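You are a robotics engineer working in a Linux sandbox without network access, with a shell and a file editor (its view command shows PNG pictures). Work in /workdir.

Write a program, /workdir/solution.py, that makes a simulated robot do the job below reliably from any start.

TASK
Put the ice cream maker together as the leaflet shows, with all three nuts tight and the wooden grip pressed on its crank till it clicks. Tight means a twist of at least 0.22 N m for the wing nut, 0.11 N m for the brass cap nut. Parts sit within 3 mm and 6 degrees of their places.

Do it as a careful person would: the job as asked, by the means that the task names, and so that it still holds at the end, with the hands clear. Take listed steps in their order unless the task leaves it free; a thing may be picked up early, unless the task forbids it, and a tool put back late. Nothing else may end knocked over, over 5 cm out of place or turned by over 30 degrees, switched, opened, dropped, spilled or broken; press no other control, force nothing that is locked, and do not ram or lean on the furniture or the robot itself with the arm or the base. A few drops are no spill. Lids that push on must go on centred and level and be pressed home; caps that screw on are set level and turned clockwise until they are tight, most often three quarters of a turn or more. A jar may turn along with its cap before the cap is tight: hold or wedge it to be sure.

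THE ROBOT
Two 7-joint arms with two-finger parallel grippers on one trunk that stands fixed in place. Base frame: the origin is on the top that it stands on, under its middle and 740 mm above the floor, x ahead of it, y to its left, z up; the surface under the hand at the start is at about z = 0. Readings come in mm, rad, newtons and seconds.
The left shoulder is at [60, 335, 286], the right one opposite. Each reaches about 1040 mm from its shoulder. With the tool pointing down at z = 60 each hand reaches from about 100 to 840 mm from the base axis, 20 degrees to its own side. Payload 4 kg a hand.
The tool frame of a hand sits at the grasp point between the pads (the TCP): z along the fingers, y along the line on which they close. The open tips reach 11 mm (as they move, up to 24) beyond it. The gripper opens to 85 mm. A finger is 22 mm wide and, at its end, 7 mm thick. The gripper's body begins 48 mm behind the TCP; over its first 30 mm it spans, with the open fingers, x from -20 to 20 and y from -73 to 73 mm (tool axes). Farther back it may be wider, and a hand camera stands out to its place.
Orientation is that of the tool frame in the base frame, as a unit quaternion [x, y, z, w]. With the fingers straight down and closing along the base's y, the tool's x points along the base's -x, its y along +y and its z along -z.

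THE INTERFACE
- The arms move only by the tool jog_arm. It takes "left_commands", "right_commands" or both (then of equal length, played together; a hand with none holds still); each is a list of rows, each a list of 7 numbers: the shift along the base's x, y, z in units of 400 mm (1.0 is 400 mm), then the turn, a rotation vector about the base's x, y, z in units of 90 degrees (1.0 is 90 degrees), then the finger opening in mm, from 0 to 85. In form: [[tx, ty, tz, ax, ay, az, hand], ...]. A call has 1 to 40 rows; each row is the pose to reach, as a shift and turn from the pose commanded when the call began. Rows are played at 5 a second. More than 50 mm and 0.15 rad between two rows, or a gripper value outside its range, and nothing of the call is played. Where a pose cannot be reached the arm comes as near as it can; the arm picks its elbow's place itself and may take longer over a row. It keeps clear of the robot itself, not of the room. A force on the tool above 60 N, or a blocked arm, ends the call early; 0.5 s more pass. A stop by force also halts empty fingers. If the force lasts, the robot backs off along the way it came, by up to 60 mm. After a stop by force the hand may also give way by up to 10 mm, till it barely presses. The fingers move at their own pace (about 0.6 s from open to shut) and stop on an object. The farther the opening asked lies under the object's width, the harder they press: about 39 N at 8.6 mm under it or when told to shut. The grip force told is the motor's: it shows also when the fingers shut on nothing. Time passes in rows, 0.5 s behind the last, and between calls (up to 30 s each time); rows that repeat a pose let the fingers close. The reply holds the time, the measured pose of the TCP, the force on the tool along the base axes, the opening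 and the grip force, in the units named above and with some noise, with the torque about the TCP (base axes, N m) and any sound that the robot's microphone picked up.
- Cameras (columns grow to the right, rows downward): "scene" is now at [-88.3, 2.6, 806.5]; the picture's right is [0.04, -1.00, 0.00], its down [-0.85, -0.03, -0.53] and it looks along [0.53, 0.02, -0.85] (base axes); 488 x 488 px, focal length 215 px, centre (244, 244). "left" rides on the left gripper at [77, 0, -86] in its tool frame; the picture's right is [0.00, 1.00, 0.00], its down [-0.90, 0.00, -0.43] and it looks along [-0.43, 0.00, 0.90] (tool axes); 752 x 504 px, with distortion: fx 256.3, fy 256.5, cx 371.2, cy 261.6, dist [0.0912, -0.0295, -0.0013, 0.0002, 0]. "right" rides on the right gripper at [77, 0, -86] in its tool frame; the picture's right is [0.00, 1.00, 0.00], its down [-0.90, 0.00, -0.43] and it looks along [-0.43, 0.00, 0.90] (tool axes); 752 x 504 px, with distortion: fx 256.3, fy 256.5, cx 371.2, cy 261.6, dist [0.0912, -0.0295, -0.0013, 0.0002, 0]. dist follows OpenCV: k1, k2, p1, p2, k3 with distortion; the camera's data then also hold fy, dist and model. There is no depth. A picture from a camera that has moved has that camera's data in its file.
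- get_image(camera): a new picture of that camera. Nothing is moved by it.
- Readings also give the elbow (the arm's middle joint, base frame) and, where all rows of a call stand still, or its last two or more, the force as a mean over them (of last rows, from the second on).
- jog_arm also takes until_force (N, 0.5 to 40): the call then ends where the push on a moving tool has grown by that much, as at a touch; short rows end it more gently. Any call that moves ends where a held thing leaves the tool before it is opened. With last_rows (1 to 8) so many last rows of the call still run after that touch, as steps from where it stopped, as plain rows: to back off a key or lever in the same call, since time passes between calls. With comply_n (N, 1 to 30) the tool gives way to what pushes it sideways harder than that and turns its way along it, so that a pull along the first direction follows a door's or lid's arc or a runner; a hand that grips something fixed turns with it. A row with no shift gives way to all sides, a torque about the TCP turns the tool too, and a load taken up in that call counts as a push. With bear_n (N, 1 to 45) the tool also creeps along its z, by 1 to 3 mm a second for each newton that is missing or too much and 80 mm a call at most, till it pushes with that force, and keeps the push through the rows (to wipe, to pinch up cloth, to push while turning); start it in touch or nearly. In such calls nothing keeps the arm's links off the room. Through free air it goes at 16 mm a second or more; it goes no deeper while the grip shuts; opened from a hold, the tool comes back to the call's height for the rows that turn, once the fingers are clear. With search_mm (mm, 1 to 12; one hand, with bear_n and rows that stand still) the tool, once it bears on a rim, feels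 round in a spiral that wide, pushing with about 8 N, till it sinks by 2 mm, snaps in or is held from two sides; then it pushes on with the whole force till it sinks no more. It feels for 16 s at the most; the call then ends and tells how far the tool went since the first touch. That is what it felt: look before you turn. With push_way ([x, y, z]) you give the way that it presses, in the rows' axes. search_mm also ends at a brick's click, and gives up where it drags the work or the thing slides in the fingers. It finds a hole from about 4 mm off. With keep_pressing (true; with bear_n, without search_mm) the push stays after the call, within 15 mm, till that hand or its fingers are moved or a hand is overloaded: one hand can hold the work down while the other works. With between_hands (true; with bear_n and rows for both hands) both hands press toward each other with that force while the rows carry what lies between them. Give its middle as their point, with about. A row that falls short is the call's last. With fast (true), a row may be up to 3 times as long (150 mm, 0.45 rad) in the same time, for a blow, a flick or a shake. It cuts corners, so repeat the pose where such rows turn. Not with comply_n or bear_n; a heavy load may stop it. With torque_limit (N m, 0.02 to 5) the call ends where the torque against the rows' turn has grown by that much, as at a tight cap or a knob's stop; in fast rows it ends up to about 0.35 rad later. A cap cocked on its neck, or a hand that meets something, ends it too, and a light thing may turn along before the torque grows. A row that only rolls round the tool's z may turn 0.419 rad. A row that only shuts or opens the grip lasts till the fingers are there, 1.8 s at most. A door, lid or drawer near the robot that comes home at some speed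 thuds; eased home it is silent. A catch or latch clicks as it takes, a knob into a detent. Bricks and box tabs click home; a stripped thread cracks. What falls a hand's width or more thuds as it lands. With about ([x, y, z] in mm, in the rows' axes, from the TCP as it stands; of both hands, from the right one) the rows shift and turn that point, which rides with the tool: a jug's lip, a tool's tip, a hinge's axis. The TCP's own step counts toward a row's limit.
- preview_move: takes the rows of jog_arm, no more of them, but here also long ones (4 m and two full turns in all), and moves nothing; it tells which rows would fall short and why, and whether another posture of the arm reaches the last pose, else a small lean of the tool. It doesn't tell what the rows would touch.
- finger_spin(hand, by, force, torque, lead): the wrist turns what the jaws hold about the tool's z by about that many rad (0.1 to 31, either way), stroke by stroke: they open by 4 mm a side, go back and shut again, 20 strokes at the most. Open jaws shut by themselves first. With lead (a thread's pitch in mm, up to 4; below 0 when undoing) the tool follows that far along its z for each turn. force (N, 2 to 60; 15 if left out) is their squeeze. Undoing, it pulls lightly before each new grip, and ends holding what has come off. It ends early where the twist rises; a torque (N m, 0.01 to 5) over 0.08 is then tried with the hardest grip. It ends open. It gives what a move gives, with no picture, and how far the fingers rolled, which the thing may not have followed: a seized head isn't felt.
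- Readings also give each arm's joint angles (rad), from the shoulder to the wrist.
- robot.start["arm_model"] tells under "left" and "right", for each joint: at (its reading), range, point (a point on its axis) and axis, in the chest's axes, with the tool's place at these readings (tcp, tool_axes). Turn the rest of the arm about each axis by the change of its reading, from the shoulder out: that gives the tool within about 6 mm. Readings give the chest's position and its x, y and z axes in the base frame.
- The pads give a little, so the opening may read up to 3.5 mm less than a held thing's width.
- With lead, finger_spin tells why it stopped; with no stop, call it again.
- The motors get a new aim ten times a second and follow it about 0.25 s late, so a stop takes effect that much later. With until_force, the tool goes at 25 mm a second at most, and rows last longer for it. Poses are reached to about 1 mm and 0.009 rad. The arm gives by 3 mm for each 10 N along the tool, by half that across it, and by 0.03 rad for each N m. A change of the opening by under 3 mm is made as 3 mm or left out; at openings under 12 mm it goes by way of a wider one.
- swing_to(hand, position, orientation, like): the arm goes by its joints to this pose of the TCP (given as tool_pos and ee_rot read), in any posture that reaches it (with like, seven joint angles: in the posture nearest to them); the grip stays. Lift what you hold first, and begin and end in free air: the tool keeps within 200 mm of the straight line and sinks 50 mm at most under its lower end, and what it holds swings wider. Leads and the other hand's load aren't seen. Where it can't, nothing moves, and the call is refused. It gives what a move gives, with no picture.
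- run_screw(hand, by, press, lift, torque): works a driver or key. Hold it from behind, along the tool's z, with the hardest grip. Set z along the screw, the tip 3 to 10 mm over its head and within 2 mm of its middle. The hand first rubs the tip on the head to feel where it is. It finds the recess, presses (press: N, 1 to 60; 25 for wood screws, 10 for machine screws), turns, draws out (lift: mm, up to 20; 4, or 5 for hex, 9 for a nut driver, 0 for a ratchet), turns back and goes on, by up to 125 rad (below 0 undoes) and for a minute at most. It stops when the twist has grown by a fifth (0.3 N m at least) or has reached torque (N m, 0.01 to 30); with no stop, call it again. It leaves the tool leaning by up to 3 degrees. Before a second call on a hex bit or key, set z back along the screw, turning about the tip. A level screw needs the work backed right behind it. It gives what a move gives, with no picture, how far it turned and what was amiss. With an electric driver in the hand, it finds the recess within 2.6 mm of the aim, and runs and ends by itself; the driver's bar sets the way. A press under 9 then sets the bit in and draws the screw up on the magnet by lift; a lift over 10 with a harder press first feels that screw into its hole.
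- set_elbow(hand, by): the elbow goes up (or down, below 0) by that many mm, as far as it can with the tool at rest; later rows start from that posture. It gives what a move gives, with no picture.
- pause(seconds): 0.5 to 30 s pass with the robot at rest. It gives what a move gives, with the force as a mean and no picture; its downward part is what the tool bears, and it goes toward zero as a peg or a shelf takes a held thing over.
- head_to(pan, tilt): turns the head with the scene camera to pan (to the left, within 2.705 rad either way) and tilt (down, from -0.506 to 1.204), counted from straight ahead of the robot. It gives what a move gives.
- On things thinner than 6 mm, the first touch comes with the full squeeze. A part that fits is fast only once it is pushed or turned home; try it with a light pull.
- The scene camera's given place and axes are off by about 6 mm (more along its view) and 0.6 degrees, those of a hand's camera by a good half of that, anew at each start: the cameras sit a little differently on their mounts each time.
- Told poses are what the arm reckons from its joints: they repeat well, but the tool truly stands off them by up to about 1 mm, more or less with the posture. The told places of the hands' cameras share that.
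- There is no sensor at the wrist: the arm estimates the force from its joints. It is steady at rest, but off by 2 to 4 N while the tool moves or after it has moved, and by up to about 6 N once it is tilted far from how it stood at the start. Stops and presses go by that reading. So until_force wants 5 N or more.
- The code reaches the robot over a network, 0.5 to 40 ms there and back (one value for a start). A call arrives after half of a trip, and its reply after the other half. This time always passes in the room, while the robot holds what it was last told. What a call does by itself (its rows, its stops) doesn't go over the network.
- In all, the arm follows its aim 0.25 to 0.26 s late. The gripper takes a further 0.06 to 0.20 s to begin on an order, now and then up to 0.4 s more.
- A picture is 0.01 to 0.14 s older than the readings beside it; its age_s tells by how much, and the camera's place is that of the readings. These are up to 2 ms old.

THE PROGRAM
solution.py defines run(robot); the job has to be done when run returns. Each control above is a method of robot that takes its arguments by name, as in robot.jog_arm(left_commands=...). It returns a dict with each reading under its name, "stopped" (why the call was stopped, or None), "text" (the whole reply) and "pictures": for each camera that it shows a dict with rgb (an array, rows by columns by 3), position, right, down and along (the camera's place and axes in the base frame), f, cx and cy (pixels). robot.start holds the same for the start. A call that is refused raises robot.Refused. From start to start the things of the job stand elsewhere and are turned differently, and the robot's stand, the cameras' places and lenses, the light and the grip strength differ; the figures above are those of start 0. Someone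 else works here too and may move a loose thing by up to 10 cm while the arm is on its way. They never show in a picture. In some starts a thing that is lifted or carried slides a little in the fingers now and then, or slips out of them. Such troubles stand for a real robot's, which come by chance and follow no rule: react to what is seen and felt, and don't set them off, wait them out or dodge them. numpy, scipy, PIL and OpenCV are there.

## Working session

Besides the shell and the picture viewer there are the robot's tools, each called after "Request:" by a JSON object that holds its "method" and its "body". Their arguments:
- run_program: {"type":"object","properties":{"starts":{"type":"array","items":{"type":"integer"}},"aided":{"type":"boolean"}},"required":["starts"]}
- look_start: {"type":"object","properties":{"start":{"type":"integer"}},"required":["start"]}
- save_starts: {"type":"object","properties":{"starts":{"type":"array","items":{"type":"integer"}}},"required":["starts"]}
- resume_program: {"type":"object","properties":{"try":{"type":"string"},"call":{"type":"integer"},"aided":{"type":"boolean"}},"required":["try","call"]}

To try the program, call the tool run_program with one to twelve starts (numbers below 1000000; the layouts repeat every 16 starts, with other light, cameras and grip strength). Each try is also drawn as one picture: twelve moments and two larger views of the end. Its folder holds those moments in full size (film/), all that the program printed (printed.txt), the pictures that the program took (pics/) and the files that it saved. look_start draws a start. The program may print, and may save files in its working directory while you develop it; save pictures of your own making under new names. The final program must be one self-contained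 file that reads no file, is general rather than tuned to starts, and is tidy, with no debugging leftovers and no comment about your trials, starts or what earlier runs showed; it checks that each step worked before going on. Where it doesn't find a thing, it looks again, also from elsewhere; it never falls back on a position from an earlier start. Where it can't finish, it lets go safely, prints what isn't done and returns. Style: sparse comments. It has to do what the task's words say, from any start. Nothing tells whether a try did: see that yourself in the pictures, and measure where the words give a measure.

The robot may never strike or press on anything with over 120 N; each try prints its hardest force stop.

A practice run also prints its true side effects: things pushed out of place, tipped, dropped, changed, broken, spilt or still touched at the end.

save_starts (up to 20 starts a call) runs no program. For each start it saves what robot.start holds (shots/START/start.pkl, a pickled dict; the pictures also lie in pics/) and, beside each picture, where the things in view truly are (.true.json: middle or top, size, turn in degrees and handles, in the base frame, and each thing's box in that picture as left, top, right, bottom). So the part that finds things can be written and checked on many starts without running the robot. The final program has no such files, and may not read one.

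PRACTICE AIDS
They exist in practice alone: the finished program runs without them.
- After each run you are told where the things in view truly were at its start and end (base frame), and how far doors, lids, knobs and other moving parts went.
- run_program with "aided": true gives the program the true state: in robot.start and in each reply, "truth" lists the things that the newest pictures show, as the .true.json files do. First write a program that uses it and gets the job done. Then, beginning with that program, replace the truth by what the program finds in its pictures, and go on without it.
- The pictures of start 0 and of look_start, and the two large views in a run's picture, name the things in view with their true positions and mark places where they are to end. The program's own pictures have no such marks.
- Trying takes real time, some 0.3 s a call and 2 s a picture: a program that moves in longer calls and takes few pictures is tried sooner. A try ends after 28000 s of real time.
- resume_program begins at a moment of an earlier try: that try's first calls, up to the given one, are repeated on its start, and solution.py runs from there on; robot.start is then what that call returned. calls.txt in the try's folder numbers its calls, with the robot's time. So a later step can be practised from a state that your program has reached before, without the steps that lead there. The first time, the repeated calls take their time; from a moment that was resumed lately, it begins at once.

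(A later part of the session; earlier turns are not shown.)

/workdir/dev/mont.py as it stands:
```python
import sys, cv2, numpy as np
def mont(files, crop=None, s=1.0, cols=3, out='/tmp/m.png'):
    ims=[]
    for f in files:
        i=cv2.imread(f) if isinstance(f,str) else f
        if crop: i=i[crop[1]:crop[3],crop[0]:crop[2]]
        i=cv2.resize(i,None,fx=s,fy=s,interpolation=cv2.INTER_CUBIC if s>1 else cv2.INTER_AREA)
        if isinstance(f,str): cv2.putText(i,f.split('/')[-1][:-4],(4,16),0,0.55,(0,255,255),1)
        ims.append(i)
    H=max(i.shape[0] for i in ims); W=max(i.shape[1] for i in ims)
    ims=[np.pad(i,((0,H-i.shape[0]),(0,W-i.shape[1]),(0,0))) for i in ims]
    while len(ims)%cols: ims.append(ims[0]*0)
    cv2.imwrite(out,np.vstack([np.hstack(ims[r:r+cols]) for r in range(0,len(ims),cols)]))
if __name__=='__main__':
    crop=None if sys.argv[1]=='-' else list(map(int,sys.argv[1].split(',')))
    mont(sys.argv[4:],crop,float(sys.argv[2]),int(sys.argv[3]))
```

```bash
cd /workdir && cat src/i_plan.py src/j_carry.py
```

```text
# ---------------------------------------------------------------- choosing grasps

STAND_OFF = 65.0
BULGES = np.r_[np.concatenate(WRIST), box(-30, 30, -45, 45, -100, -58), box(-14, 14, -50, 50, -38, -22)]
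BULGES = BULGES[ConvexHull(BULGES).vertices]


class Blocked(Trouble):
    """The fingers cannot get at a part."""


class Access(NamedTuple):
    """How a hand gets to a grasp: with open fingers from behind, with the thing from above."""
    cost: float
    tool: np.ndarray
    opening: float
    lift: np.ndarray
    behind: np.ndarray
    above: np.ndarray


class Plan(NamedTuple):
    """One carry: to the part's seat if goals is None, else to one of the goals on the table."""
    cost: float
    hand: Hand
    grasp: np.ndarray
    pinch: Pinch
    goals: object


def awkwardness(hand, kind, poses, grasps, widths):
    """A quick estimate of the cost of each grasp (columns) with the thing at each pose (rows)."""
    R = poses[:, :3, :3].transpose(0, 2, 1)
    places, pointing = grasps[:, :3, 3] @ R + poses[:, None, :3, 3], grasps[:, :3, 2] @ R
    upward = np.einsum("pi,gij->pgj", poses[:, 2, :3], grasps[:, :3, :3])
    tips = (places[..., 2] + tip_reach(widths) * upward[..., 2] - 11 * np.abs(upward[..., 0])
            - (widths / 2 + 7.5) * np.abs(upward[..., 1]))
    possible = (upward[..., 2] < 0.05) & (np.abs(upward[..., 1]) < 0.6) & (tips > kind.lowest(poses)[:, None] + 0.85)
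    upward, places, pointing = upward[possible], places[possible], pointing[possible]
    lowest = places[:, 2] + (upward @ BULGES.T).min(1)
    cost = np.full(possible.shape, np.inf)
    cost[possible] = np.where(lowest > 7, hand.arm.strain(places, pointing), np.inf) + (
        (np.arccos(np.clip(-upward[:, 2], -1, 1)) / 0.9) ** 2 + (upward[:, 1] / 0.3) ** 2
        + np.maximum(20 - lowest, 0) / 8)
    return cost


class Planner(Cell):
    """Chooses how to take a part and where to put it down on the way."""

    def access(self, hand, thing, T, grasp, width, rise=None):
        """The way to the grasp with the thing at T: lying about, or in its seat if rise is given."""
        kind, tool = thing.kind, T @ grasp
        obstacles = self.obstacles(thing)
        if not is_clear(*carried(hand_balls(round(width)), tool), obstacles):
            return None
        way = [back(tool, share * STAND_OFF) for share in (0, 0.15, 0.4, 0.7, 1)]
        for play, cost in ((20, 0.0), (12, 0.7), (7, 3.0)):
            opening = round(width + play)
            balls = carried(hand_balls(opening), way)
            if is_clear(*balls, [*obstacles, (kind.bulk, T)]):
                break
        else:
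            return None
        loose = self.obstacles(thing, *self.boards)
        cost += 0.8 * sum(not is_clear(*balls, loose, margin) for margin in (3, 8))
        lift = (rise or 50) * EZ
        if rise is None:
            load = np.r_[hand_balls(round(width)), kind.balls_at(inverse(grasp))]
            for aside in (0 * EZ, *ring(20, 0, 8), None):
                if aside is None:
                    cost += 5
                elif is_clear(*carried(load, [shifted(tool, k * (lift + aside)) for k in (0.3, 0.6, 1)]), loose):
                    lift = lift + aside
                    break
        found = hand.posture_for(tool, obstacles, ([way[-1]], [shifted(tool, lift)]))
        if found is None:
            return None
        return Access(cost + 0.5 * hand.arm.cost(np.array(found)).max(), tool, opening, lift, *found[1:])

    def free_spots(self, thing, count=5):
        """Level places with room around them, as points on the table or on a board."""
        X = grid(np.arange(200.0, 720, 15), np.arange(-420.0, 520, 15), [0])
        X[:, 2] = self.floors(X)
        reach = min(thing.kind.radius, 60) + 12
        room = depth_within(self.table, X) - thing.kind.radius
        cost = np.where(room > 40, 2 * np.maximum(1 - room / 140, 0) ** 2, np.inf)
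        cost += np.min([((norm(X - hand.arm.shoulder) - 580) / 200) ** 2 for hand in self.hands], 0)
        for aside in ring(0.7 * reach + 8, 0, 12):
            cost[self.floors(X + aside) != X[:, 2]] = np.inf
        for shape, T in self.obstacles(thing):
            skin = apply(T, np.concatenate(shape.skins))
            skin = skin[skin[:, 2] > (9.5 if shape.solids[0] is SLAB else 0)]
            room = cKDTree(skin[:, :2]).query(X[:, :2])[0] - reach
            cost += np.where(room > 10, 3 * np.maximum(1 - room / (50 + min(skin[:, 2].max(), 150)), 0) ** 2, np.inf)
        spots = []
        while len(spots) < count and np.isfinite(cost.min()):
            spots.append((X[cost.argmin()], cost.min()))
            cost[norm(X - spots[-1][0]) < 90] = np.inf
        return spots

    def stopovers(self, thing, T):
        """Poses to put the thing down in, with their costs: upright ones, then ones lying about like T."""
        kind = thing.kind
        usual = kind.nearest([rest for rest in kind.rests[0] if rest[2] == kind.rests[0][0][2]], T[2, :3])
        spots = self.free_spots(thing)
        for way_up in [EZ] * (kind is not dasher_kind) + [usual] * bool(usual[2] < 0.9):
            found = [(shifted(kind.resting(way_up, yaw, spot[2]), spot * [1, 1, 0]), cost)
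                     for spot, cost in spots for yaw in np.arange(24) * 15 * DEG]
            found = [(T, cost) for T, cost in found
                     if is_clear(*carried(kind.balls_at(np.eye(4), 10), up(T, 13)), self.obstacles(thing))]
            if found:
                yield np.array([T for T, _ in found]), np.array([cost for _, cost in found])

    def seats(self, thing):
        """The poses in the machine that are open to the part."""
        poses = self.pail.T @ SEATS[thing.kind].places
        for other in self.about(thing):
            if other.kind is thing.kind and other.built_in:
                poses = poses[norm(poses[:, :3, 3] - other.T[:3, 3]) > 50]
        return poses

    def plan(self, thing, regrasp_cost, aside=False):
        """The first carry of the cheapest way from where the thing lies to its seat.

        With aside it is one that ends on the table.
        """
        seat, (grasps, pinches) = SEATS[thing.kind], thing.kind.grasps
        own, widths = np.array([(pinch.cost, pinch.width) for pinch in pinches]).T
        allowed = np.array([seat.allows(grasp, pinch) for grasp, pinch in zip(grasps, pinches)])

        def estimate(poses):
            return np.array([awkwardness(hand, thing.kind, poses, grasps, widths) for hand in self.hands])

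        # By hand, goal and grasp: the cost from setting the thing down there on, and from taking it up there on.
        goals = self.seats(thing)
        onward, seats = estimate(goals) + np.where(allowed, 0, np.inf), len(goals)
        again = np.zeros_like(onward)
        for poses, costs in self.stopovers(thing, thing.T):
            there = estimate(poses)
            taken = there + own + onward.min(1, keepdims=True)
            rest = taken.min((0, 2)) + 0.5 * costs + regrasp_cost
            onward, again = np.hstack([onward, there + rest[:, None]]), np.hstack([again, taken])
            goals = np.r_[goals, poses]
        onward[:, :seats * aside] = np.inf

        def ranked(costs, count):
            order = np.argsort(costs, None)[:count]
            return zip(*np.unravel_index(order[np.isfinite(costs.flat[order])], costs.shape))

        @functools.cache
        def retaking(j):
            """What taking it up again at this goal costs beyond the estimate."""
            for h, k in ranked(again[:, j], 8):
                way = self.access(self.hands[h], thing, goals[j], grasps[k], widths[k])
                if way:
                    return way.cost + again[h, j, k] - again[:, j].min()
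            return np.inf

        first = estimate(thing.T[None])[:, 0] + own
        best = Plan(np.inf, None, None, None, None)
        for h, k in ranked(first + onward.min(1), 500):
            if first[h, k] + onward[h, :, k].min() + 0.6 > best.cost:
                break
            hand = self.hands[h]
            pick = self.access(hand, thing, thing.T, grasps[k], widths[k])
            order = [j for j, in ranked(onward[h, :, k], 40)] if pick else []
            for j in order:
                cost = first[h, k] + pick.cost + onward[h, j, k]
                if cost + 0.3 > best.cost:
                    break
                put = self.access(hand, thing, goals[j], grasps[k], widths[k], seat.rise if j < seats else None)
                cost += np.inf if put is None else put.cost + (0 if j < seats else retaking(j))
                if cost < best.cost:
                    spots = None if j < seats else goals[[j, *[i for i in order if i >= seats]]]
                    best = Plan(cost, hand, grasps[k], pinches[k], spots)
        if best.hand is None:
            raise Blocked(f"no way to take hold of the {thing.kind.name}")
        return best


# ---------------------------------------------------------------- taking and carrying parts

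def in_fingers(tool, hold, pinch, shift, swing):
    """A prior for a held thing, which can slide along the pads and swing about their line."""
    def prior(T):
        H = inverse(tool) @ T
        return np.r_[(apply(H, pinch.point) - apply(hold, pinch.point)) / [shift, 0.5, shift],
                     rotvec_of(H @ inverse(hold)) / [0.02, swing, 0.03]]
    return prior


class Carrier(Planner):
    """Takes parts, checks how they sit in the fingers, and puts them down."""

    def pick(self, thing, plan, views):
        """Takes the thing and lifts it; tells whether it is in the fingers."""
        hand, grasp, pinch = plan.hand, plan.grasp, plan.pinch
        way = self.access(hand, thing, thing.T, grasp, pinch.width)
        hand.other.park()
        hand.travel(way.behind)
        for _ in range(3):
            hand.jaws(way.opening)
            views = self.study(thing, [*views, hand.look()])
            if not views:
                return False
            thing.T = pinpoint(thing.kind, thing.T, views[-1:], self.occluders(thing))
            way = self.access(hand, thing, thing.T, grasp, pinch.width)
            far, angle = gap(back(way.tool, STAND_OFF), hand.tool) if way else (np.inf, 0)
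            if far > 30 or angle > 0.3:
                return False
            if far < 7 and way.opening == hand.opening:
                break
            hand.move(back(way.tool, STAND_OFF))
        hand.move(back(way.tool, 25), within=1.5)
        hand.release_opening = way.opening
        touched = hand.line(way.tool, step=3, rest=2, until_force=8)
        if not touched:
            hand.jaws(0)
        if touched or not pinch.width - 4.5 < max(hand.width, 0.1) < pinch.width + 3 or hand.width < 1:
            self.let_go(hand)
            return False
        hold = inverse(hand.tool) @ thing.T
        across = hold[:3, :3] @ pinch.way
        hold = turned(hold, np.cross(across, EY * np.sign(across[1])), apply(hold, pinch.point))
        hand.held, hand.hold, hand.pinch = thing, shifted(hold, -apply(hold, pinch.point) * EY), pinch
        thing.T = None
        hand.line(shifted(hand.tool, way.lift), step=12)
        self.check_hold(hand)
        return True

    def let_go(self, hand):
        if hand.held is not None:
            hand.held.T, hand.held = hand.part, None
        hand.jaws(hand.release_opening)
        hand.line(back(hand.tool, STAND_OFF), step=15)

    def feel_hold(self, hand):
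        if hand.width < max(1, hand.pinch.width - 8):
            name, hand.held = hand.held.kind.name, None
            raise Trouble(f"the {name} slipped out of the fingers")

    def check_hold(self, hand):
        """Measures how the part sits in the fingers; gives the picture."""
        view = hand.look()
        thing, pinch = hand.held, hand.pinch
        kind = thing.kind
        self.feel_hold(hand)
        T = view.tool @ hand.hold
        fit = refine(kind.shape, T, [view], in_fingers(view.tool, hand.hold, pinch, 0.7, 0.05))
        best = (support(kind.shape, fit, [view]) + 0.06, fit)
        shifts = grid(np.arange(-8, 8.1), [0], np.arange(-8, 14.1)) @ view.tool[:3, :3].T
        swung = [slide(kind.shape, turned(T, angle * DEG * view.tool[:3, 1], apply(T, pinch.point)), [view], shifts)
                 for angle in range(-40, 41, 4)]
        for _, start in sorted(swung, key=lambda item: -item[0])[:3]:
            fit = refine(kind.shape, start, [view], in_fingers(view.tool, hand.hold, pinch, 4, 0.4))
            best = max(best, (support(kind.shape, fit, [view]), fit), key=lambda item: item[0])
        hand.hold = inverse(view.tool) @ kind.twin(best[1], T)
        return view

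    def bring(self, hand, goals, rise=None):
        """Carries the held thing to above the handiest of the goals; gives that goal."""
        grasp = inverse(hand.hold)
        costs = awkwardness(hand, hand.held.kind, goals, grasp[None], np.array([hand.pinch.width]))[:, 0]
        costs = np.minimum(costs, 30) + (rise is None) * np.arange(len(goals)) ** 0.2
        best = (np.inf, None, None)
        for j in np.argsort(costs):
            if costs[j] >= best[0]:
                break
            way = self.access(hand, hand.held, goals[j], grasp, hand.pinch.width, rise)
            if way and costs[j] + way.cost < best[0]:
                best = (costs[j] + way.cost, goals[j], way)
        if best[1] is None:
            raise Trouble(f"no way to bring the {hand.held.kind.name} there")
        hand.release_opening = best[2].opening
        hand.travel(best[2].above)
        return best[1]

    def set_down(self, hand, goals):
        goal = self.bring(hand, goals)
        self.check_hold(hand)
        tool = goal @ inverse(hand.hold)
        hand.move(up(tool, 12))
        hand.line(up(tool, -0.8), step=1.5, rest=2, until_force=6)
        self.let_go(hand)

    def fetch(self, thing, aside=False):
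        """Gets the part into a hand, held so that it can go to its seat; with aside only to a free spot."""
        shifted_off = [thing]
        for attempt in range(8):
            views = self.examine(thing)
            try:
                plan = self.plan(thing, 3 + 0.5 * attempt, aside)
            except Blocked:
                beside = [t for t in self.about(*shifted_off) if t.kind in SEATS and not t.built_in
                          and norm(t.middle - thing.middle) < t.kind.radius + thing.kind.radius + 70]
                if aside or not beside:
                    raise
                shifted_off.append(min(beside, key=lambda t: norm(t.middle - thing.middle)))
                self.fetch(shifted_off[-1], aside=True)
                continue
            if self.pick(thing, plan, views):
                if plan.goals is not None:
                    self.set_down(plan.hand, plan.goals)
                if plan.goals is None or aside:
                    return plan.hand
        raise Trouble(f"the {thing.kind.name} is not to be had")
```

```bash
cd /workdir && cat src/k_fit.py src/l_job.py; cat dev/job.py dev/harness.py dev/mk.py dev/lg.sh dev/offline.py
```

```text
# ---------------------------------------------------------------- working on the machine

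# The room that a hand takes up while it turns the cap nut.
SWEEP = Shape([lathe((28, 214), (28, 240), sides=16), lathe((28, 235), (55, 255), (55, 320), sides=16),
               lathe((103, 315), (103, 420), sides=16)])


def round_about(step, twist=0.0):
    """Shifts and turns with which to try again, the smallest first."""
    shifts = np.r_[[0 * EZ], ring(step, 0, 6)[[0, 3, 1, 4, 2, 5]], ring(2 * step, 0, 10)]
    return np.c_[shifts, np.outer(np.resize([0, 1, -1, 2, -2], len(shifts)) * twist, EZ)]


def centred(T, point):
    return pose([*point[:2], T[2, 3]], T)


class Fitter(Carrier):
    """Brings parts to the machine, feeds them in and checks on them."""

    def sight(self, hand, X):
        """Moves a little so that the camera sees these points of the machine past the held part."""
        A, obstacles = hand.tool, self.obstacles()
        ahead = unit((A @ hand.mount)[:3, 2] * [1, 1, 0])
        options = []
        for along, across, rise in grid([0, 40, 80, -40, -80, -120], [0, -45, 45], [0, 50]):
            T = shifted(A, along * ahead + across * np.cross(EZ, ahead) + rise * EZ)
            view = hand.view_from(T)
            shown = view.shows(X, [(hand.held.kind.shape, T @ hand.hold)]) & view.inside(view.project(X), 25)
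            options.append((gap(A, T)[0] / 500 + 0.6 * between(view.eye - X.mean(0), EZ) - 2 * shown.mean(), T))
        for _, T in sorted(options, key=lambda option: option[0]):
            if hand.arm.follow(hand.q, T) is not None and hand.line_clear(A, T, obstacles):
                hand.move(T)
                break
        view = self.check_hold(hand)
        self.find_pail(view)
        return view

    def find_pail(self, view):
        if not self.follow(self.pail, [view]) and not self.seek(self.pail, [view], self.pail.middle):
            raise Trouble("the pail is not where it was")
        self.settle(self.pail, [view])

    def locate(self, thing, view, swing=0.0):
        """Fits a built-in part, whose height is known, to the view; tells whether it shows there."""
        shape, others = thing.kind.shape, self.occluders(thing)
        starts = [thing.T @ upright(0, yaw) for yaw in np.linspace(-swing, swing, 15 if swing else 1)]
        T = max((slide(shape, start, [view], spread(4, 1), others) for start in starts), key=lambda item: item[0])[1]
        prior = near(T, np.array([1.5, 1.5, 0.2]), np.array([0.01, 0.01, 0.1]))
        T = refine(shape, T, [view], prior, others, (3, 2, 1.5))
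        if likeness(thing.kind, T, [view], others) < 0.35:
            return False
        self.shift(thing, T)
        return True

    def shaft_top(self, view):
        """Where the top of the dasher is, which stands on its foot and may lean."""
        others, foot = self.occluders(self.dasher), self.dasher.T[:3, 3]
        length = SHAFT_TOP - FOOT_Z
        starts = [pose(foot, axes(aside + length * EZ, self.dasher.T[:3, 0])) for aside in spread(10, 1.5)]
        T = max(starts, key=lambda start: support(DASHER, start, [view], others))
        prior = near(T, np.array([1.5, 1.5, 0.3]), np.array([0.03, 0.03, 0.1]))
        self.dasher.T = refine(DASHER, T, [view], prior, others, (3, 2, 1.5))
        return apply(self.dasher.T, length * EZ)

    def present(self, thing, mark):
        """Brings the part over its seat and looks at a ring (radius, height) there.

        Gives the hand, the seat and the view.
        """
        hand, rise = self.fetch(thing), SEATS[thing.kind].rise
        for _ in range(3):
            before = self.pail.T
            goal = self.bring(hand, self.seats(thing), rise)
            view = self.sight(hand, ring(*mark, 16, goal[:2, 3]))
            far, angle = gap(before, self.pail.T)
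            if far + STUD_X * angle < 12:
                goal = self.pail.T @ inverse(before) @ goal
                hand.move(up(goal, rise) @ inverse(hand.hold))
                return hand, goal, view
        raise Trouble("the pail does not stay in its place")

    def feed(self, hand, goal, start, end, tries, step=1.5):
        """Lowers the held part from start to end above the goal, trying round about while it is stopped short."""
        for count, offset in enumerate(tries):
            aim = moved_by(goal, offset)
            if count % 3 == 1:
                self.check_hold(hand)
            hand.move(up(aim, start) @ inverse(hand.hold), step=15, within=1)
            hand.line(up(aim, end - 3) @ inverse(hand.hold), step=step, rest=2, until_force=7)
            self.feel_hold(hand)
            height = hand.part[2, 3] - goal[2, 3]
            if height < end + 2.5:
                return aim
            hand.line(up(hand.tool, start - height), step=8)
        raise Trouble(f"the {hand.held.kind.name} does not go in")

    def release(self, hand, goal):
        """Lets go of a part that is in its seat, and sees that it stays there."""
        thing, T = hand.held, hand.part
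        self.let_go(hand)
        thing.T, thing.built_in = thing.kind.twin(centred(goal, T[:3, 3]), T), True
        self.confirm(thing, hand.look())

    def confirm(self, thing, view, swing=0.0):
        views = [view]
        while not self.locate(thing, views[-1], swing):
            if len(views) == 3:
                thing.T, thing.built_in = None, False
                raise Trouble(f"the {thing.kind.name} is not in its place")
            views.append(self.look_at(thing, self.hands, views))
            self.find_pail(views[-1])

    def hover(self, thing, height, opening, hands):
        """Brings a hand over a built-in part; gives the hand and its pose with the TCP at that height on the part."""
        def above(yaw):
            return tool_down(apply(thing.T, height * EZ), heading(thing.T[:3, 0]) + yaw)

        options = []
        for hand, yaw in itertools.product(hands, np.arange(0, 360, 180 if thing.kind.folds else 30) * DEG):
            cost = hand.arm.postures(above(yaw))[1]
            if len(cost) and is_clear(*carried(hand_balls(opening), above(yaw)), self.obstacles(thing)):
                options.append((cost[0] + np.dot(gap(above(yaw), hand.tool), [0.003, 0.2]), hand, yaw))
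        for _, hand, yaw in sorted(options, key=lambda option: option[0]):
            hand.other.park()
            if hand.reach(up(above(yaw), STAND_OFF)):
                hand.jaws(opening)
                self.confirm(thing, hand.look(), 42 * DEG * bool(thing.kind.folds))
                if gap(up(above(yaw), STAND_OFF), hand.tool)[0] > 12:
                    return self.hover(thing, height, opening, hands)
                return hand, above(yaw)
        raise Trouble(f"no way to get at the {thing.kind.name}")

    def straddle(self, nut, hands):
        """Lowers open fingers round a nut on its thread."""
        pinch = nut.kind.pinches[0]
        hand, tool = self.hover(nut, pinch.point[2] - pinch.depth + tip_reach(pinch.width), 46, hands)
        hand.move(up(tool, 28), within=1.5)
        if hand.line(tool, step=3, rest=2, until_force=8):
            raise Trouble(f"the fingers do not get round the {nut.kind.name}")
        return hand

    def screw(self, hand, nut):
        """Turns the straddled nut until the twist has stopped it twice in a row."""
        thread, stops = THREADS[nut.kind], 0
        height = hand.tool[2, 3] - nut.T[2, 3]
        while stops < 2:
            if nut.T[2, 3] < thread.home - 3 * thread.pitch:
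                nut.T = up(nut.T, thread.home - nut.T[2, 3])
                raise Trouble(f"the {nut.kind.name} turns without getting tight")
            # Round wings, the fingers go back wide open and by just half a turn.
            if nut.kind.folds and hand.q[6] < -0.8:
                hand.jaws(50)
                hand.roll(-np.pi)
            place = [*nut.T[:2, 3], max(nut.T[2, 3], thread.home) + height]
            hand.move(tool_down(place, heading(-hand.tool[:3, 0])), within=1.5)
            rolled, stopped = hand.spin(by=thread.stroke, force=thread.squeeze, torque=thread.torque, lead=thread.pitch)
            nut.T = up(nut.T @ upright(0, -rolled), -thread.pitch * rolled / (2 * np.pi))
            stops = stops + 1 if stopped else 0
        hand.jaws(50)
        hand.line(back(hand.tool, STAND_OFF), step=15)
        if nut.T[2, 3] > thread.home + 2 * thread.pitch:
            raise Trouble(f"the {nut.kind.name} is stuck above its seat")
        nut.T = up(nut.T, thread.home - nut.T[2, 3])

    def cage(self, aside, lean):
        """The tool's pose with the crank's pin between its fingers, which come from outside."""
        pin = apply(self.crank.T, [PIN_X, 0, PIN_TOP - 10])
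        return back(tool_down(pin, heading(-self.crank.T[:3, 0]) + aside, lean), 15)

    def bracing(self):
        """How to hold the crank while the other hand is over the cap nut: hand, angles and posture."""
        obstacles = self.obstacles(self.crank)
        options = []
        for hand, angles in itertools.product(self.hands, grid(np.arange(-60, 61, 15) * DEG, np.array([55, 65, 75]) * DEG)):
            T = self.cage(*angles)
            strain = (hand.arm.strain(T[None, :3, 3], T[None, :3, 2])
                      + hand.other.arm.strain(self.cap.T[None, :3, 3], -EZ[None]))
            options.append((strain[0] + angles[0] ** 2 + 2 * hand.outward * T[1, 2], hand, angles, T))
        for cost, hand, angles, T in sorted(options, key=lambda option: option[0]):
            balls = carried(hand_balls(30), [T, back(T, 40)])
            if np.isfinite(cost) and is_clear(*balls, [*obstacles, (SWEEP, self.pail.T)], 3):
                found = hand.posture_for(T, obstacles, ([back(T, STAND_OFF)],))
                if found:
                    return hand, angles, found[1]
        raise Trouble("no way to hold the crank")


# ---------------------------------------------------------------- the job

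class Job(Fitter):
    """The leaflet's steps."""

    def take_stock(self):
        for hand in self.hands:
            hand.move(up(hand.tool, max(365 - hand.tool[2, 3], 0)), within=12)
        views = self.survey([thing for thing in self.things if thing not in self.boards]) + self.examine(self.pail)
        label = np.array([(30 * np.sin(a), 93 * np.cos(a / 3), z) for a, z in grid([-0.8, 0, 0.8], [65, 80, 95])])
        sides, plain = [self.pail.T, self.pail.T @ upright(0, np.pi)], []
        for T in sides:
            X = apply(T, label)
            shown = [sample(view.colour("pail"), view.project(X[view.shows(X, self.occluders(self.pail))]))
                     for view in views if unit(view.eye - X.mean(0)) @ T[:3, 1] > 0.15]
            plain.append(np.mean(np.concatenate([[0.5], *shown])))
        self.pail.T = sides[np.argmin(plain)]

    def put_can(self):
        hand, goal, _ = self.present(self.can, (95, RIM_Z))
        self.release(hand, self.feed(hand, goal, 20, 0, round_about(1.5)))

    def put_dasher(self):
        hand, goal, view = self.present(self.dasher, (60, RIM_Z))
        self.locate(self.can, view)
        goal = centred(goal, self.can.middle)
        goal = self.feed(hand, goal, 145, 115, round_about(2.5), step=3)
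        goal = centred(goal, self.can.middle)
        self.feed(hand, goal, 115, 20, round_about(1.5)[:1], step=5)
        self.release(hand, self.feed(hand, goal, 18, 0, round_about(1.5)))

    def put_lid(self):
        hand, goal, view = self.present(self.lid, (15, SHAFT_TOP - 20))
        self.locate(self.can, view)
        self.feed(hand, centred(goal, self.shaft_top(view)), 80, 48, round_about(1.5), step=2)
        goal = centred(goal, self.can.middle)
        self.feed(hand, goal, 14, 2, round_about(1.2))
        hand.press(18)
        if hand.part[2, 3] > LID_Z + 2:
            raise Trouble("the lid does not go home")
        self.release(hand, goal)
        self.dasher.T = pose(self.dasher.T[:3, 3], axes(EZ, self.dasher.T[:3, 0]))

    def put_frame(self):
        hand, goal, view = self.present(self.frame, (60, LUG_Z))
        self.locate(self.lid, view)
        self.feed(hand, centred(goal, self.lid.middle), 52, 41, round_about(1.5))
        self.release(hand, self.feed(hand, goal, 39, 0, round_about(0.8, 0.3 * DEG)))

    def put_nut(self, nut):
        hand, goal, view = self.present(nut, (8, STUD_TOP if nut.kind is wing_kind else SHAFT_TOP))
        self.locate(self.frame, view)
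        place = apply(inverse(self.frame.T), goal[:3, 3])
        goal = centred(goal, apply(self.frame.T, np.round(place / STUD_X) * STUD_X))
        self.release(hand, self.feed(hand, goal, 11, 0, round_about(1.0), step=1))

    def fit_wing_nut(self, nut):
        if not nut.built_in:
            self.put_nut(nut)
        hand = self.straddle(nut, self.hands)
        self.screw(hand, nut)
        self.confirm(nut, hand.look(), 42 * DEG)

    def put_crank(self):
        hand, goal, view = self.present(self.crank, (10, CRANK_Z + 10))
        self.locate(self.frame, view)
        goal = centred(goal, self.frame.T[:3, 3])
        self.feed(hand, self.feed(hand, goal, 28, 19, round_about(1.2)), 16, 0, round_about(0.6, 11 * DEG))
        hand.move(turned(hand.tool, rotvec_of(goal @ inverse(hand.part)) * EZ, hand.part[:3, 3]), within=1)
        self.release(hand, goal)

    def fit_cap(self):
        if not self.cap.built_in:
            self.put_nut(self.cap)
        holder, angles, posture = self.bracing()
        hand = self.straddle(self.cap, [holder.other])
        holder.jaws(30)
        holder.travel(posture)
        self.locate(self.crank, holder.look(), 10 * DEG)
        holder.move(back(self.cage(*angles), 30), within=1.5)
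        if holder.line(self.cage(*angles), step=4, rest=2, until_force=8):
            raise Trouble("the fingers do not get round the crank's pin")
        holder.jaws(15)
        self.screw(hand, self.cap)
        # Tightening has left the crank at one end of its play on the square.
        holder.jaws(5)
        holder.move(turned(holder.tool, -SQUARE_PLAY * EZ, self.cap.middle), step=3, within=1.5)
        self.crank.T = self.crank.T @ upright(0, -SQUARE_PLAY)
        holder.jaws(30)
        holder.line(back(holder.tool, STAND_OFF), step=15)
        self.confirm(self.cap, hand.look())

    def put_grip(self):
        hand, goal, view = self.present(self.grip, (10, CRANK_Z + 25))
        if not self.locate(self.crank, view, 14 * DEG):
            raise Trouble("the crank is not to be seen")
        goal = centred(goal, apply(self.crank.T, [PIN_X, 0, PIN_TOP]))
        self.release(hand, self.feed(hand, goal, 34, 1.5, round_about(1.2), step=1.2))

    def fit_grip(self):
        if not self.grip.built_in:
            self.sounds = ""
            self.put_grip()
        hand, tool = self.hover(self.grip, GRIP.points[:, 2].max() + tip_reach(0), 0, self.hands)
        hand.move(up(tool, 10), within=1.5)
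        hand.line(up(tool, -4), step=1.5, until_force=6)
        for force in (20, 26, 33):
            hand.press(force)
            if "snap" in self.sounds or "click" in self.sounds:
                break
        else:
            raise Trouble("the grip has not clicked")
        hand.line(back(hand.tool, STAND_OFF), step=15)
        hand.jaws(60)
        self.confirm(self.grip, hand.look())

    def free(self, hand):
        """Gets the hand empty and out of whatever it was in."""
        if hand.held is not None:
            hand.line(up(hand.tool, 15), step=5)
            self.check_hold(hand)
            thing, T = hand.held, hand.part
            if norm((T[:3, 3] - self.pail.middle)[:2]) < 150:
                hand.line(up(hand.tool, max(260 - thing.kind.lowest(T), 0)), step=8)
            spots = [poses[np.argsort(costs)] for poses, costs in self.stopovers(thing, T)]
            self.set_down(hand, np.concatenate(spots or [np.zeros((0, 4, 4))]))
        elif not hand.swing_clear(hand.q, hand.q, self.obstacles(), 20):
            hand.jaws(hand.width + 15)
            hand.line(back(hand.tool, 50), step=10)

    def tidy_up(self, last):
        """Frees the hands; at the last also parks them, and lowers a part that cannot be carried off."""
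        for hand in self.hands:
            for attempt in range(3):
                try:
                    if last and attempt and hand.held is not None:
                        hand.line(up(hand.tool, -hand.held.kind.lowest(hand.part) - 2), step=3, until_force=7)
                        self.let_go(hand)
                    self.free(hand)
                    if last:
                        hand.park()
                    break
                except (Trouble, self.robot.Refused):
                    continue

    def steps(self):
        wing_nuts = [(f"tightening wing nut {k + 1}", functools.partial(self.fit_wing_nut, nut))
                     for k, nut in enumerate(self.wing_nuts)]
        return [("finding the parts", self.take_stock), ("putting the can in", self.put_can),
                ("putting the dasher in", self.put_dasher), ("pressing the lid on", self.put_lid),
                ("putting the frame on", self.put_frame), *wing_nuts, ("putting the crank on", self.put_crank),
                ("tightening the cap nut", self.fit_cap), ("pressing the grip on", self.fit_grip)]

    def manage(self, name, step):
        """Tries a step a few times; tells whether it worked."""
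        for _ in range(4):
            try:
                step()
                return True
            except (Trouble, self.robot.Refused) as trouble:
                print(f"Trouble in {name}: {trouble}")
                self.tidy_up(last=False)
        return False

    def assemble(self):
        steps = self.steps()
        while steps and self.manage(*steps[0]):
            steps.pop(0)
        self.tidy_up(last=True)
        print("Not done: " + ", ".join(name for name, _ in steps) if steps else "The ice cream maker is put together.")


def run(robot):
    Job(robot).assemble()

def _located(r, c, t, v, *a):
    if t.T is not None: snap(v, [(t.kind.shape, t.T)], 'loc_' + t.kind.name); return fmt(t.T) + ' like %.2f' % likeness(t.kind, t.T, [v], c.occluders(t))
watch(Fitter, 'locate', _located)
watch(Fitter, 'find_pail', lambda r, c, v: (snap(v, [(PAIL, c.pail.T)], 'pail'), fmt(c.pail.T))[1])
watch(Fitter, 'shaft_top', lambda r, c, v: (snap(v, [(DASHER, c.dasher.T)], 'shaft'), str(r))[1])
watch(Fitter, 'feed', lambda r, c, h, *a: 'held at ' + fmt(h.part))
watch(Fitter, 'bracing', lambda r, c: '%s %s' % (r[0].side, r[1] / DEG))
def truths(*names):
    if 'truth' in PX.start:
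        log('   TRUTH', [(t['name'].split()[-1], *t['centre'], t['yaw'], t['tilt']) for t in PX.get_image(camera='scene')['truth'] if t['centre'][2] > 60 and 'leaflet' not in t['name']])
def run(robot):
    c = make(Job, robot); first = 0 if TAG0 is None else 1 + int(TAG0[1:]) if TAG0[0] == 's' and TAG0[1:].isdigit() else 1
    if TAG0 in ('survey', 'examined') and c.pail.T[1, 1] < 0: c.pail.T = c.pail.T @ upright(0, np.pi)
    steps = c.steps(); manage = c.manage
    def managed(name, step):
        k = [s[0] for s in steps].index(name); log('=====', k, name)
        def logged():
            try: step()
            except Trouble as e: log('!!!!! TROUBLE', e); raise
        r = manage(name, logged); truths(); save_state(c, 's%d' % k)
        return r
    c.manage = managed; c.steps = lambda: steps[first:globals().get('LAST', 9) + 1]
    try: c.assemble()
    except Exception: log(traceback.format_exc()[-900:]); print(traceback.format_exc()[-300:])
    log('END cpu %.0f' % time.process_time())


# ================= dev harness
import base64, pickle, time, traceback
np.set_printoptions(precision=1, suppress=True, linewidth=220)
LOG = open('log.txt', 'w')
class Proxy:
    def __init__(s, robot): s.r, s.start, s.Refused, s.n, s.t = robot, robot.start, robot.Refused, CALL0, 0
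    def __getattr__(s, name):
        def call(**kw):
            try: o = getattr(s.r, name)(**kw)
            except s.Refused as e: log('REFUSED', name, e); raise
            if name == 'swing_to' and (o['stopped'] or np.abs(np.array(kw['like']) - o[kw['hand'] + '_joint angles']).max() > 0.3): log('SWING', o[kw['hand'] + '_joint angles'], np.round(kw['like'], 2).tolist(), np.round(kw['position']))
            s.n += 1; s.t = o.get('time', s.t)
            extra = {k: v for k, v in o.items() if not any(x in k for x in ('tool_pos', 'ee_rot', 'wrist_force', '_moment', '_width', 'grasp_force', 'joint', 'elbow', 'chest', 'head', 'truth', 'pictures', 'text', 'time', 'stopped', 'mean force', 'taken', 'stops so far'))}
            if name != 'get_image' and (extra or o['stopped'] or len(kw) > 1 and name == 'jog_arm'):
                h = kw.get('hand') or ('left' if 'left_commands' in kw else 'right')
                log('    ', name, h[0], {k: v for k, v in kw.items() if 'commands' not in k and k not in ('position', 'orientation', 'like', 'hand')}, o[h + '_tool_pos'], 'F', o[h + '_wrist_force'], 'Mz', o[h + '_moment'][2], 'w', o[h + '_width'], (o['stopped'] or '').replace('stopped in ', '').replace('the commanded pose now lies on the row', '')[:110], extra or '')
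            return o
        return call
def log(*a):
    print('%3d %4.0fs' % (PX.n, PX.t), *a, file=LOG, flush=True)
def fmt(x):
    if isinstance(x, Thing): return x.kind.name
    if isinstance(x, Kind): return x.name
    if isinstance(x, Hand): return x.side
    if isinstance(x, np.ndarray) and x.shape == (4, 4): return '%s z%s yaw %.1f' % (x[:3, 3], np.array2string(x[:3, 2], precision=3), heading(x[:3, 0]) / DEG)
    if isinstance(x, (float, np.floating)): return '%.2f' % x
    if isinstance(x, (list, tuple)): return '(' + ', '.join(fmt(y) for y in x) + ')' if len(x) < 3 and not any(isinstance(y, View) for y in x) else '[%d]' % len(x)
    if isinstance(x, (bool, np.bool_, int, str)) or x is None: return str(x)
    return '.'
def watch(owner, name, after=None):
    f = owner[name] if isinstance(owner, dict) else getattr(owner, name)
    def g(*a, **k):
        t = time.process_time()
        try: r = f(*a, **k)
        except Trouble as e: log(name, 'TROUBLE', e); raise
        t = time.process_time() - t
        log(name, *[fmt(x) for x in a if isinstance(x, (Thing, Kind))], '->', fmt(r), after(r, *a) or '' if after else '', '(%.1fs)' % t if t > 1.5 else '')
        return r
    if isinstance(owner, dict): owner[name] = g
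    else: setattr(owner, name, g)
def snap(view, items, name):
    c = view.project(apply(items[0][1], items[0][0].middle)); half = int(np.clip(view.f[0] * norm(items[0][0].points - items[0][0].middle).max() / norm(apply(items[0][1], items[0][0].middle) - view.eye) * 1.3 + 25, 60, 300)); s = 260 / half
    M = np.array([[s, 0, 260 - s * c[0]], [0, s, 260 - s * c[1]]]); im = cv2.warpAffine(view.rgb[..., ::-1], M, (520, 520), flags=cv2.INTER_CUBIC)
    for k, (shape, T) in enumerate(items):
        for u in view.contour(shape, T, step=max(1, 7 / s))[1] @ M[:, :2].T + M[:, 2]:
            cv2.circle(im, tuple((u * 16).astype(int).tolist()), 16, [(255, 255, 0), (255, 0, 255), (0, 255, 255)][k % 3], -1, cv2.LINE_AA, 4)
    cv2.imwrite('v%03d_%s.jpg' % (PX.n, name.replace(' ', '')), im)
    pickle.dump((view.picture, view.camera, view.tool, view.tint, [T for _, T in items], getattr(view, 'width', 85)), open('v%03d_%s.pkl' % (PX.n, name.replace(' ', '')), 'wb'))
TRUE = {'pail': 'ice cream pail', 'can': 'cream can', 'dasher': 'dasher', 'lid': 'can lid', 'frame': 'cross frame', 'crank': 'crank arm', 'cap nut': 'brass cap nut', 'grip': 'crank grip', 'wing nut': 'wing nut'}
def truth(name, cam='scene'):
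    if 'truth' in PX.start:
        log('   TRUTH', name, [(t['centre'], t['yaw'], t['tilt'], t['foot_top_z']) for t in PX.get_image(camera=cam)['truth'] if t['name'] == TRUE[name]])
def save_state(job, tag):
    state = dict(things=[(t.T, t.built_in) for t in job.things], table=job.table, hands=[(h.told_mount, h.mount, h.tint, h.opening, None if h.held is None else job.things.index(h.held), h.hold, getattr(h, 'pinch', None) and tuple(h.pinch)) for h in job.hands], start={k: START[k] for k in ('arm_model', 'chest position', 'pictures')}, call=PX.n)
    state['start']['pictures'] = {k: {a: b for a, b in v.items() if a != 'rgb'} for k, v in state['start']['pictures'].items()}
    pickle.dump(state, open('state_%s.pkl' % tag, 'wb')); log('STATE', tag, 'call', PX.n)
def make(cls, robot):
    global PX, START
    PX = Proxy(robot); START = PX.start
    if STATE is None: return cls(PX)
    state = pickle.loads(base64.b64decode(STATE)); START = PX.start = {**PX.start, **state['start']}
    for k in HANDS: START['pictures'][k]['rgb'] = np.zeros((504, 752, 3), np.uint8)
    job = cls(PX); job.table, job.calibrated = state['table'], True
    for t, x in zip(job.things, state['things']): t.T, t.built_in = x
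    for h, x in zip(job.hands, state['hands']):
        h.told_mount, h.mount, h.tint, h.opening, k, h.hold, p = x; h.held = None if k is None else job.things[k]; h.release_opening = p[2] + 20 if p else 85; h.pinch = p and Pinch(*p)
    return job

def _studied(r, c, t, views):
    if t.T is not None: snap(views[-1], [(t.kind.shape, t.T)], t.kind.name); return fmt(t.T) + ' like ' + ' '.join('%.2f' % likeness(t.kind, t.T, [v], c.occluders(t)) for v in views[-3:])
watch(Cell, 'study', _studied)
watch(Cell, 'survey')
def _held(r, c, h):
    snap(r, [(h.held.kind.shape, r.tool @ h.hold)], 'hold_' + h.held.kind.name)
    return '%s pinch at %s axis %s w %.1f sup %.2f' % (h.held.kind.name, apply(h.hold, h.pinch.point), np.array2string(h.hold[:3, 2], precision=3), h.width, support(h.held.kind.shape, r.tool @ h.hold, [r]))
watch(Carrier, 'check_hold', _held)
def _planned(p, c, t, *a, **k):
    A = t.T @ p.grasp
    return '%s cost %.1f lean %.0f/%.0f pinch %s w%.0f at %s %s' % (p.hand.side, p.cost, between(A[:3, 2], -EZ) / DEG, np.arcsin(A[2, 1]) / DEG, p.pinch.point, p.pinch.width, apply(inverse(p.grasp), p.pinch.point), 'final' if p.goals is None else fmt(p.goals[0]))
watch(Planner, 'plan', _planned)
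watch(Carrier, 'pick')
def lean_of(G): return between(G[:3, 2], -EZ) / DEG
def around(T): return np.array([T @ upright(0, a) for a in np.arange(24) * 15 * DEG])
def pic(h, name, items=None):
    v = h.look()
    if items: snap(v, items, name)
    else: cv2.imwrite('v%03d_%s.jpg' % (PX.n, name), v.rgb[..., ::-1])
    return v
"""mk.py [-r run tag] files... : builds a dev solution.py (src + harness + files)"""
import sys, glob, base64, pickle, py_compile
a = sys.argv[1:]; head = 'STATE, CALL0 = None, 0\n'
if a and a[0] == '-r':
    b = open(f'/workdir/runs/{a[1]}/state_{a[2]}.pkl', 'rb').read(); n = pickle.loads(b)['call']
    head = f'STATE, CALL0 = {base64.b64encode(b)!r}, {n}\nTAG0 = {a[2]!r}\n'; print('resume', a[1], 'call', n); a = a[3:]
else: head += 'TAG0 = None\n'
s = ''.join(open(f).read() for f in sorted(glob.glob('/workdir/src/*.py'))) + '\n' + head + ''.join(open(f).read() for f in ['/workdir/dev/harness.py', *a])
open('/workdir/solution.py', 'w').write(s); py_compile.compile('/workdir/solution.py', doraise=True)
#!/bin/sh
# lg.sh run [from_call to_call] : compact log
R=$(ls -d /workdir/runs/$1* | tail -1)
awk -v a=${2:-0} -v b=${3:-99999} '$1+0>=a && $1+0<=b' $R/log.txt | sed -e "s/(right hand): the force on the tool changed by as much as was asked.*/TOUCH/; s/(left hand): the force on the tool changed by as much as was asked.*/TOUCH/; s/{'until_force': \(.\)}/uf\1/; s/  */ /g; s/ z\[ *-*0\.0* *-*0\.0* *1\.0* *\]//; s/, 'push_way': \[0, 0, -1\]//; s/{'by.*'lead': [0-9.]*}//; s/the twist at the wrist rose to the torque asked for/TWIST/; s/'fingers rolled'/rolled/" | grep -v -E "${X:-^$}" | cut -c1-${W:-170}
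exec(open('/workdir/dev/lib.py').read())
TRUE = {'pail': 'ice cream pail', 'can': 'cream can', 'dasher': 'dasher', 'lid': 'can lid', 'frame': 'cross frame', 'crank': 'crank arm', 'cap nut': 'brass cap nut', 'grip': 'crank grip', 'wing nut': 'wing nut', 'board': 'ice cream parts board', 'leaflet': 'ice cream maker leaflet'}
class Fake:
    class Refused(Exception): pass
def rundir(i): return glob.glob(f'/workdir/runs/01[45]_start{16 + i % 16}')[0]
def offline(i, cls=None, tag='examined', run=None):
    state = pickle.load(open((run or rundir(i)) + f'/state_{tag}.pkl', 'rb'))
    r = Fake(); r.start = {**pickle.load(open(f'/workdir/shots/{16 + i % 16}/start.pkl', 'rb')), **state['start']}
    job = (cls or Cell)(r); job.table, job.calibrated = state['table'], True
    for t, x in zip(job.things, state['things']): t.T, t.built_in = x
    for h, x in zip(job.hands, state['hands']):
        h.told_mount, h.mount, h.tint = x[:3]; T = h.arm.forward(h.home[None])[0][0]
        job.reply.update({h.side + '_tool_pos': T[:3, 3], h.side + '_ee_rot': Rotation.from_matrix(T[:3, :3]).as_quat(), h.side + '_joint angles': h.home})
    return job
def run_views(c, run, upto=None):
    """views of the survey, from the run's pictures"""
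    out = []; scene = None
    for f in sorted(glob.glob(run + '/pics/*.png')):
        side = f[:-4].split('_')[-1]
        if f.split('/')[-1].startswith('000'): continue
        p = json.load(open(f[:-3] + 'json')); p['rgb'] = cv2.imread(f)[..., ::-1].copy()
        if side == 'scene':
            scene = View(p, told_camera(p), robot=[(STAND, np.eye(4))] + [h.as_obstacle() for h in c.hands]); scene.tint = table_tint([scene]); break
        out.append(c.hands[side == 'right'].view_of(p))
    return out, scene
def vload(run, name):
    z = pickle.load(open(glob.glob(f'/workdir/runs/{run}/{name}*.pkl')[0], 'rb'))
    return View(z[0], z[1], z[2], z[5], (), z[3]), z[4]
```

```bash
cd /workdir && ls runs/037_start26/*.jpg | xargs -n1 basename | tr '\n' ' '; echo; X='jog_arm|hold|study' dev/lg.sh 037 30 330 | head -120
```

```text
v035_can.jpg v040_can.jpg v049_can.jpg v055_hold_can.jpg v062_hold_can.jpg v062_pail.jpg v069_loc_can.jpg v076_dasher.jpg v081_dasher.jpg v090_dasher.jpg v097_hold_dasher.jpg v103_hold_dasher.jpg v103_pail.jpg v104_loc_can.jpg v115_loc_dasher.jpg v122_lid.jpg v126_lid.jpg v131_lid.jpg v137_hold_lid.jpg v143_hold_lid.jpg v143_pail.jpg v144_loc_can.jpg v144_shaft.jpg v149_hold_lid.jpg v164_hold_lid.jpg v176_hold_lid.jpg v185_hold_lid.jpg v201_hold_lid.jpg v216_hold_lid.jpg v224_loc_lid.jpg v231_frame.jpg v234_frame.jpg v238_frame.jpg v244_hold_frame.jpg v249_hold_frame.jpg v249_pail.jpg v250_loc_lid.jpg v258_hold_frame.jpg v273_hold_frame.jpg v284_hold_frame.jpg v301_hold_frame.jpg v315_hold_frame.jpg v328_hold_frame.jpg v336_hold_frame.jpg v342_hold_frame.jpg v352_frame.jpg v356_frame.jpg v362_frame.jpg v368_hold_frame.jpg v374_hold_frame.jpg v374_pail.jpg v375_loc_lid.jpg v384_hold_frame.jpg v398_hold_frame.jpg v414_hold_frame.jpg v429_hold_frame.jpg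 v445_hold_frame.jpg v459_hold_frame.jpg v467_hold_frame.jpg v473_hold_frame.jpg v483_frame.jpg v487_frame.jpg v493_frame.jpg v499_hold_frame.jpg v505_hold_frame.jpg v505_pail.jpg v506_loc_lid.jpg v515_hold_frame.jpg v531_hold_frame.jpg v544_hold_frame.jpg v559_hold_frame.jpg v573_hold_frame.jpg v588_hold_frame.jpg v596_hold_frame.jpg v602_hold_frame.jpg v612_frame.jpg v617_frame.jpg v621_frame.jpg v627_hold_frame.jpg v633_hold_frame.jpg v633_pail.jpg v634_loc_lid.jpg v643_hold_frame.jpg v657_hold_frame.jpg v673_hold_frame.jpg v686_hold_frame.jpg v699_hold_frame.jpg v716_hold_frame.jpg v723_hold_frame.jpg v729_hold_frame.jpg 
 31 0s ===== 1 putting the can in
 40 119s plan can -> [5] left cost 0.1 lean 8/2 pinch [ 34.8 -34.8 135. ] w2 at [-0. 0. 12.8] final 
 55 144s pick can -> True 
 56 147s REFUSED swing_to it found no way there; nothing moved
 62 159s find_pail -> None [ 309.3 -170.1 0.1] z[0.001 0.001 1. ] yaw -45.0 
 65 168s feed -> [ 309.3 -170. 16.1] z[0.001 0.001 1. ] yaw 150.0 held at [ 309.6 -170.7 15.5] z[0.001 0.006 1. ] yaw 150.1 
 69 172s locate can -> True [ 308.3 -169.9 16. ] z[0.005 0.003 1. ] yaw 150.1 like 0.92 
 70 172s TRUTH [('pail', 311.0, -170.0, 104.0, 135.0, 0), ('can', 310.0, -170.0, 89.0, -67.0, 0)]
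 70 172s STATE s1 call 70
 70 172s ===== 2 putting the dasher in
 81 194s plan dasher -> [5] right cost 2.7 lean 45/-0 pinch [ 0. 0. 168.] w10 at [ 0. 0. 12.9] final 
 97 235s pick dasher -> True 
103 251s find_pail -> None [ 310.9 -171.5 0.1] z[ 0. -0.001 1. ] yaw -44.8 
104 252s locate can -> True [ 306.9 -171.7 16. ] z[0.004 0.001 1. ] yaw 150.3 like 0.49 
106 257s feed -> [ 307.2 -171.6 19.6] z[ 0. -0.001 1. ] yaw 53.2 held at [ 308.2 -171.5 131.4] z[-0.007 0.001 1. ] yaw 53.3 
109 264s feed -> [ 307.2 -171.6 19.6] z[ 0. -0.001 1. ] yaw 53.2 held at [ 307.9 -171.9 36.1] z[-0.004 0.001 1. ] yaw 53.3 
111 269s feed -> [ 307.2 -171.6 19.6] z[ 0. -0.001 1. ] yaw 53.2 held at [ 308.5 -170.2 19.2] z[-0.007 -0.007 1. ] yaw 53.4 
115 273s locate dasher -> True [ 307.6 -174.7 19.6] z[-0.001 -0.01 1. ] yaw 52.3 like 0.62 
116 273s TRUTH [('pail', 311.0, -170.0, 104.0, 135.0, 0), ('can', 310.0, -170.0, 89.0, -67.0, 0), ('dasher', 308.0, -176.0, 123.0, -126.0, 4)]
116 273s STATE s2 call 116
116 273s ===== 3 pressing the lid on
126 291s plan lid -> [5] right cost 1.0 lean 8/-0 pinch [ 0. 0. 19.] w29 at [-0. 0. 17.6] final (2.8s)
137 308s pick lid -> True 
143 319s find_pail -> None [ 310.4 -170.4 0.1] z[0.001 0. 1. ] yaw -45.0 
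144 321s locate can -> False [ 306.4 -170.5 16. ] z[0.005 0.002 1. ] yaw 150.0 like 0.00 
144 321s shaft_top -> . [ 298.1 -178.1 226.5] 
180 369s feed -> [ 301.2 -178.1 153.1] z[0.001 0. 1. ] yaw 120.0 held at [ 301.4 -178. 198.6] z[-0.003 0.001 1. ] yaw 119.9 
219 413s feed -> [ 309.2 -170.4 153.1] z[0.001 0. 1. ] yaw 120.0 held at [ 310. -169.6 154.7] z[-0.003 0.002 1. ] yaw 120.1 
224 420s locate lid -> True [ 308.5 -170.8 153.3] z[0.019 0.003 1. ] yaw 120.1 like 0.83 
225 420s TRUTH [('pail', 311.0, -170.0, 104.0, 135.0, 0), ('can', 310.0, -170.0, 89.0, -67.0, 0), ('dasher', 310.0, -170.0, 123.0, -124.0, 1), ('lid', 309.0, -171.0, 166.
225 420s STATE s3 call 225
225 420s ===== 4 putting the frame on
234 440s plan frame -> [5] right cost 0.2 lean 6/0 pinch [ 0. 0. 13.] w35 at [ 0. 0. 14.5] final 
244 456s pick frame -> True 
249 464s find_pail -> None [ 309.7 -169.8 0.2] z[ 0.002 -0.001 1. ] yaw -47.8 
250 465s locate lid -> True [ 308.4 -172.2 153.4] z[0.021 0.003 1. ] yaw 117.3 like 0.88 
252 469s feed -> [ 308.7 -172.2 181.2] z[ 0.002 -0.001 1. ] yaw -47.8 held at [ 309. -172.1 219.8] z[-0.002 -0.003 1. ] yaw -47.8 
```

```bash
cd /workdir/runs/037_start26 && python3 /workdir/dev/mont.py - 0.8 4 v062_pail.jpg v103_pail.jpg v104_loc_can.jpg v115_loc_dasher.jpg v144_loc_can.jpg v144_shaft.jpg v224_loc_lid.jpg v249_pail.jpg
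```

```text
(no output)
```

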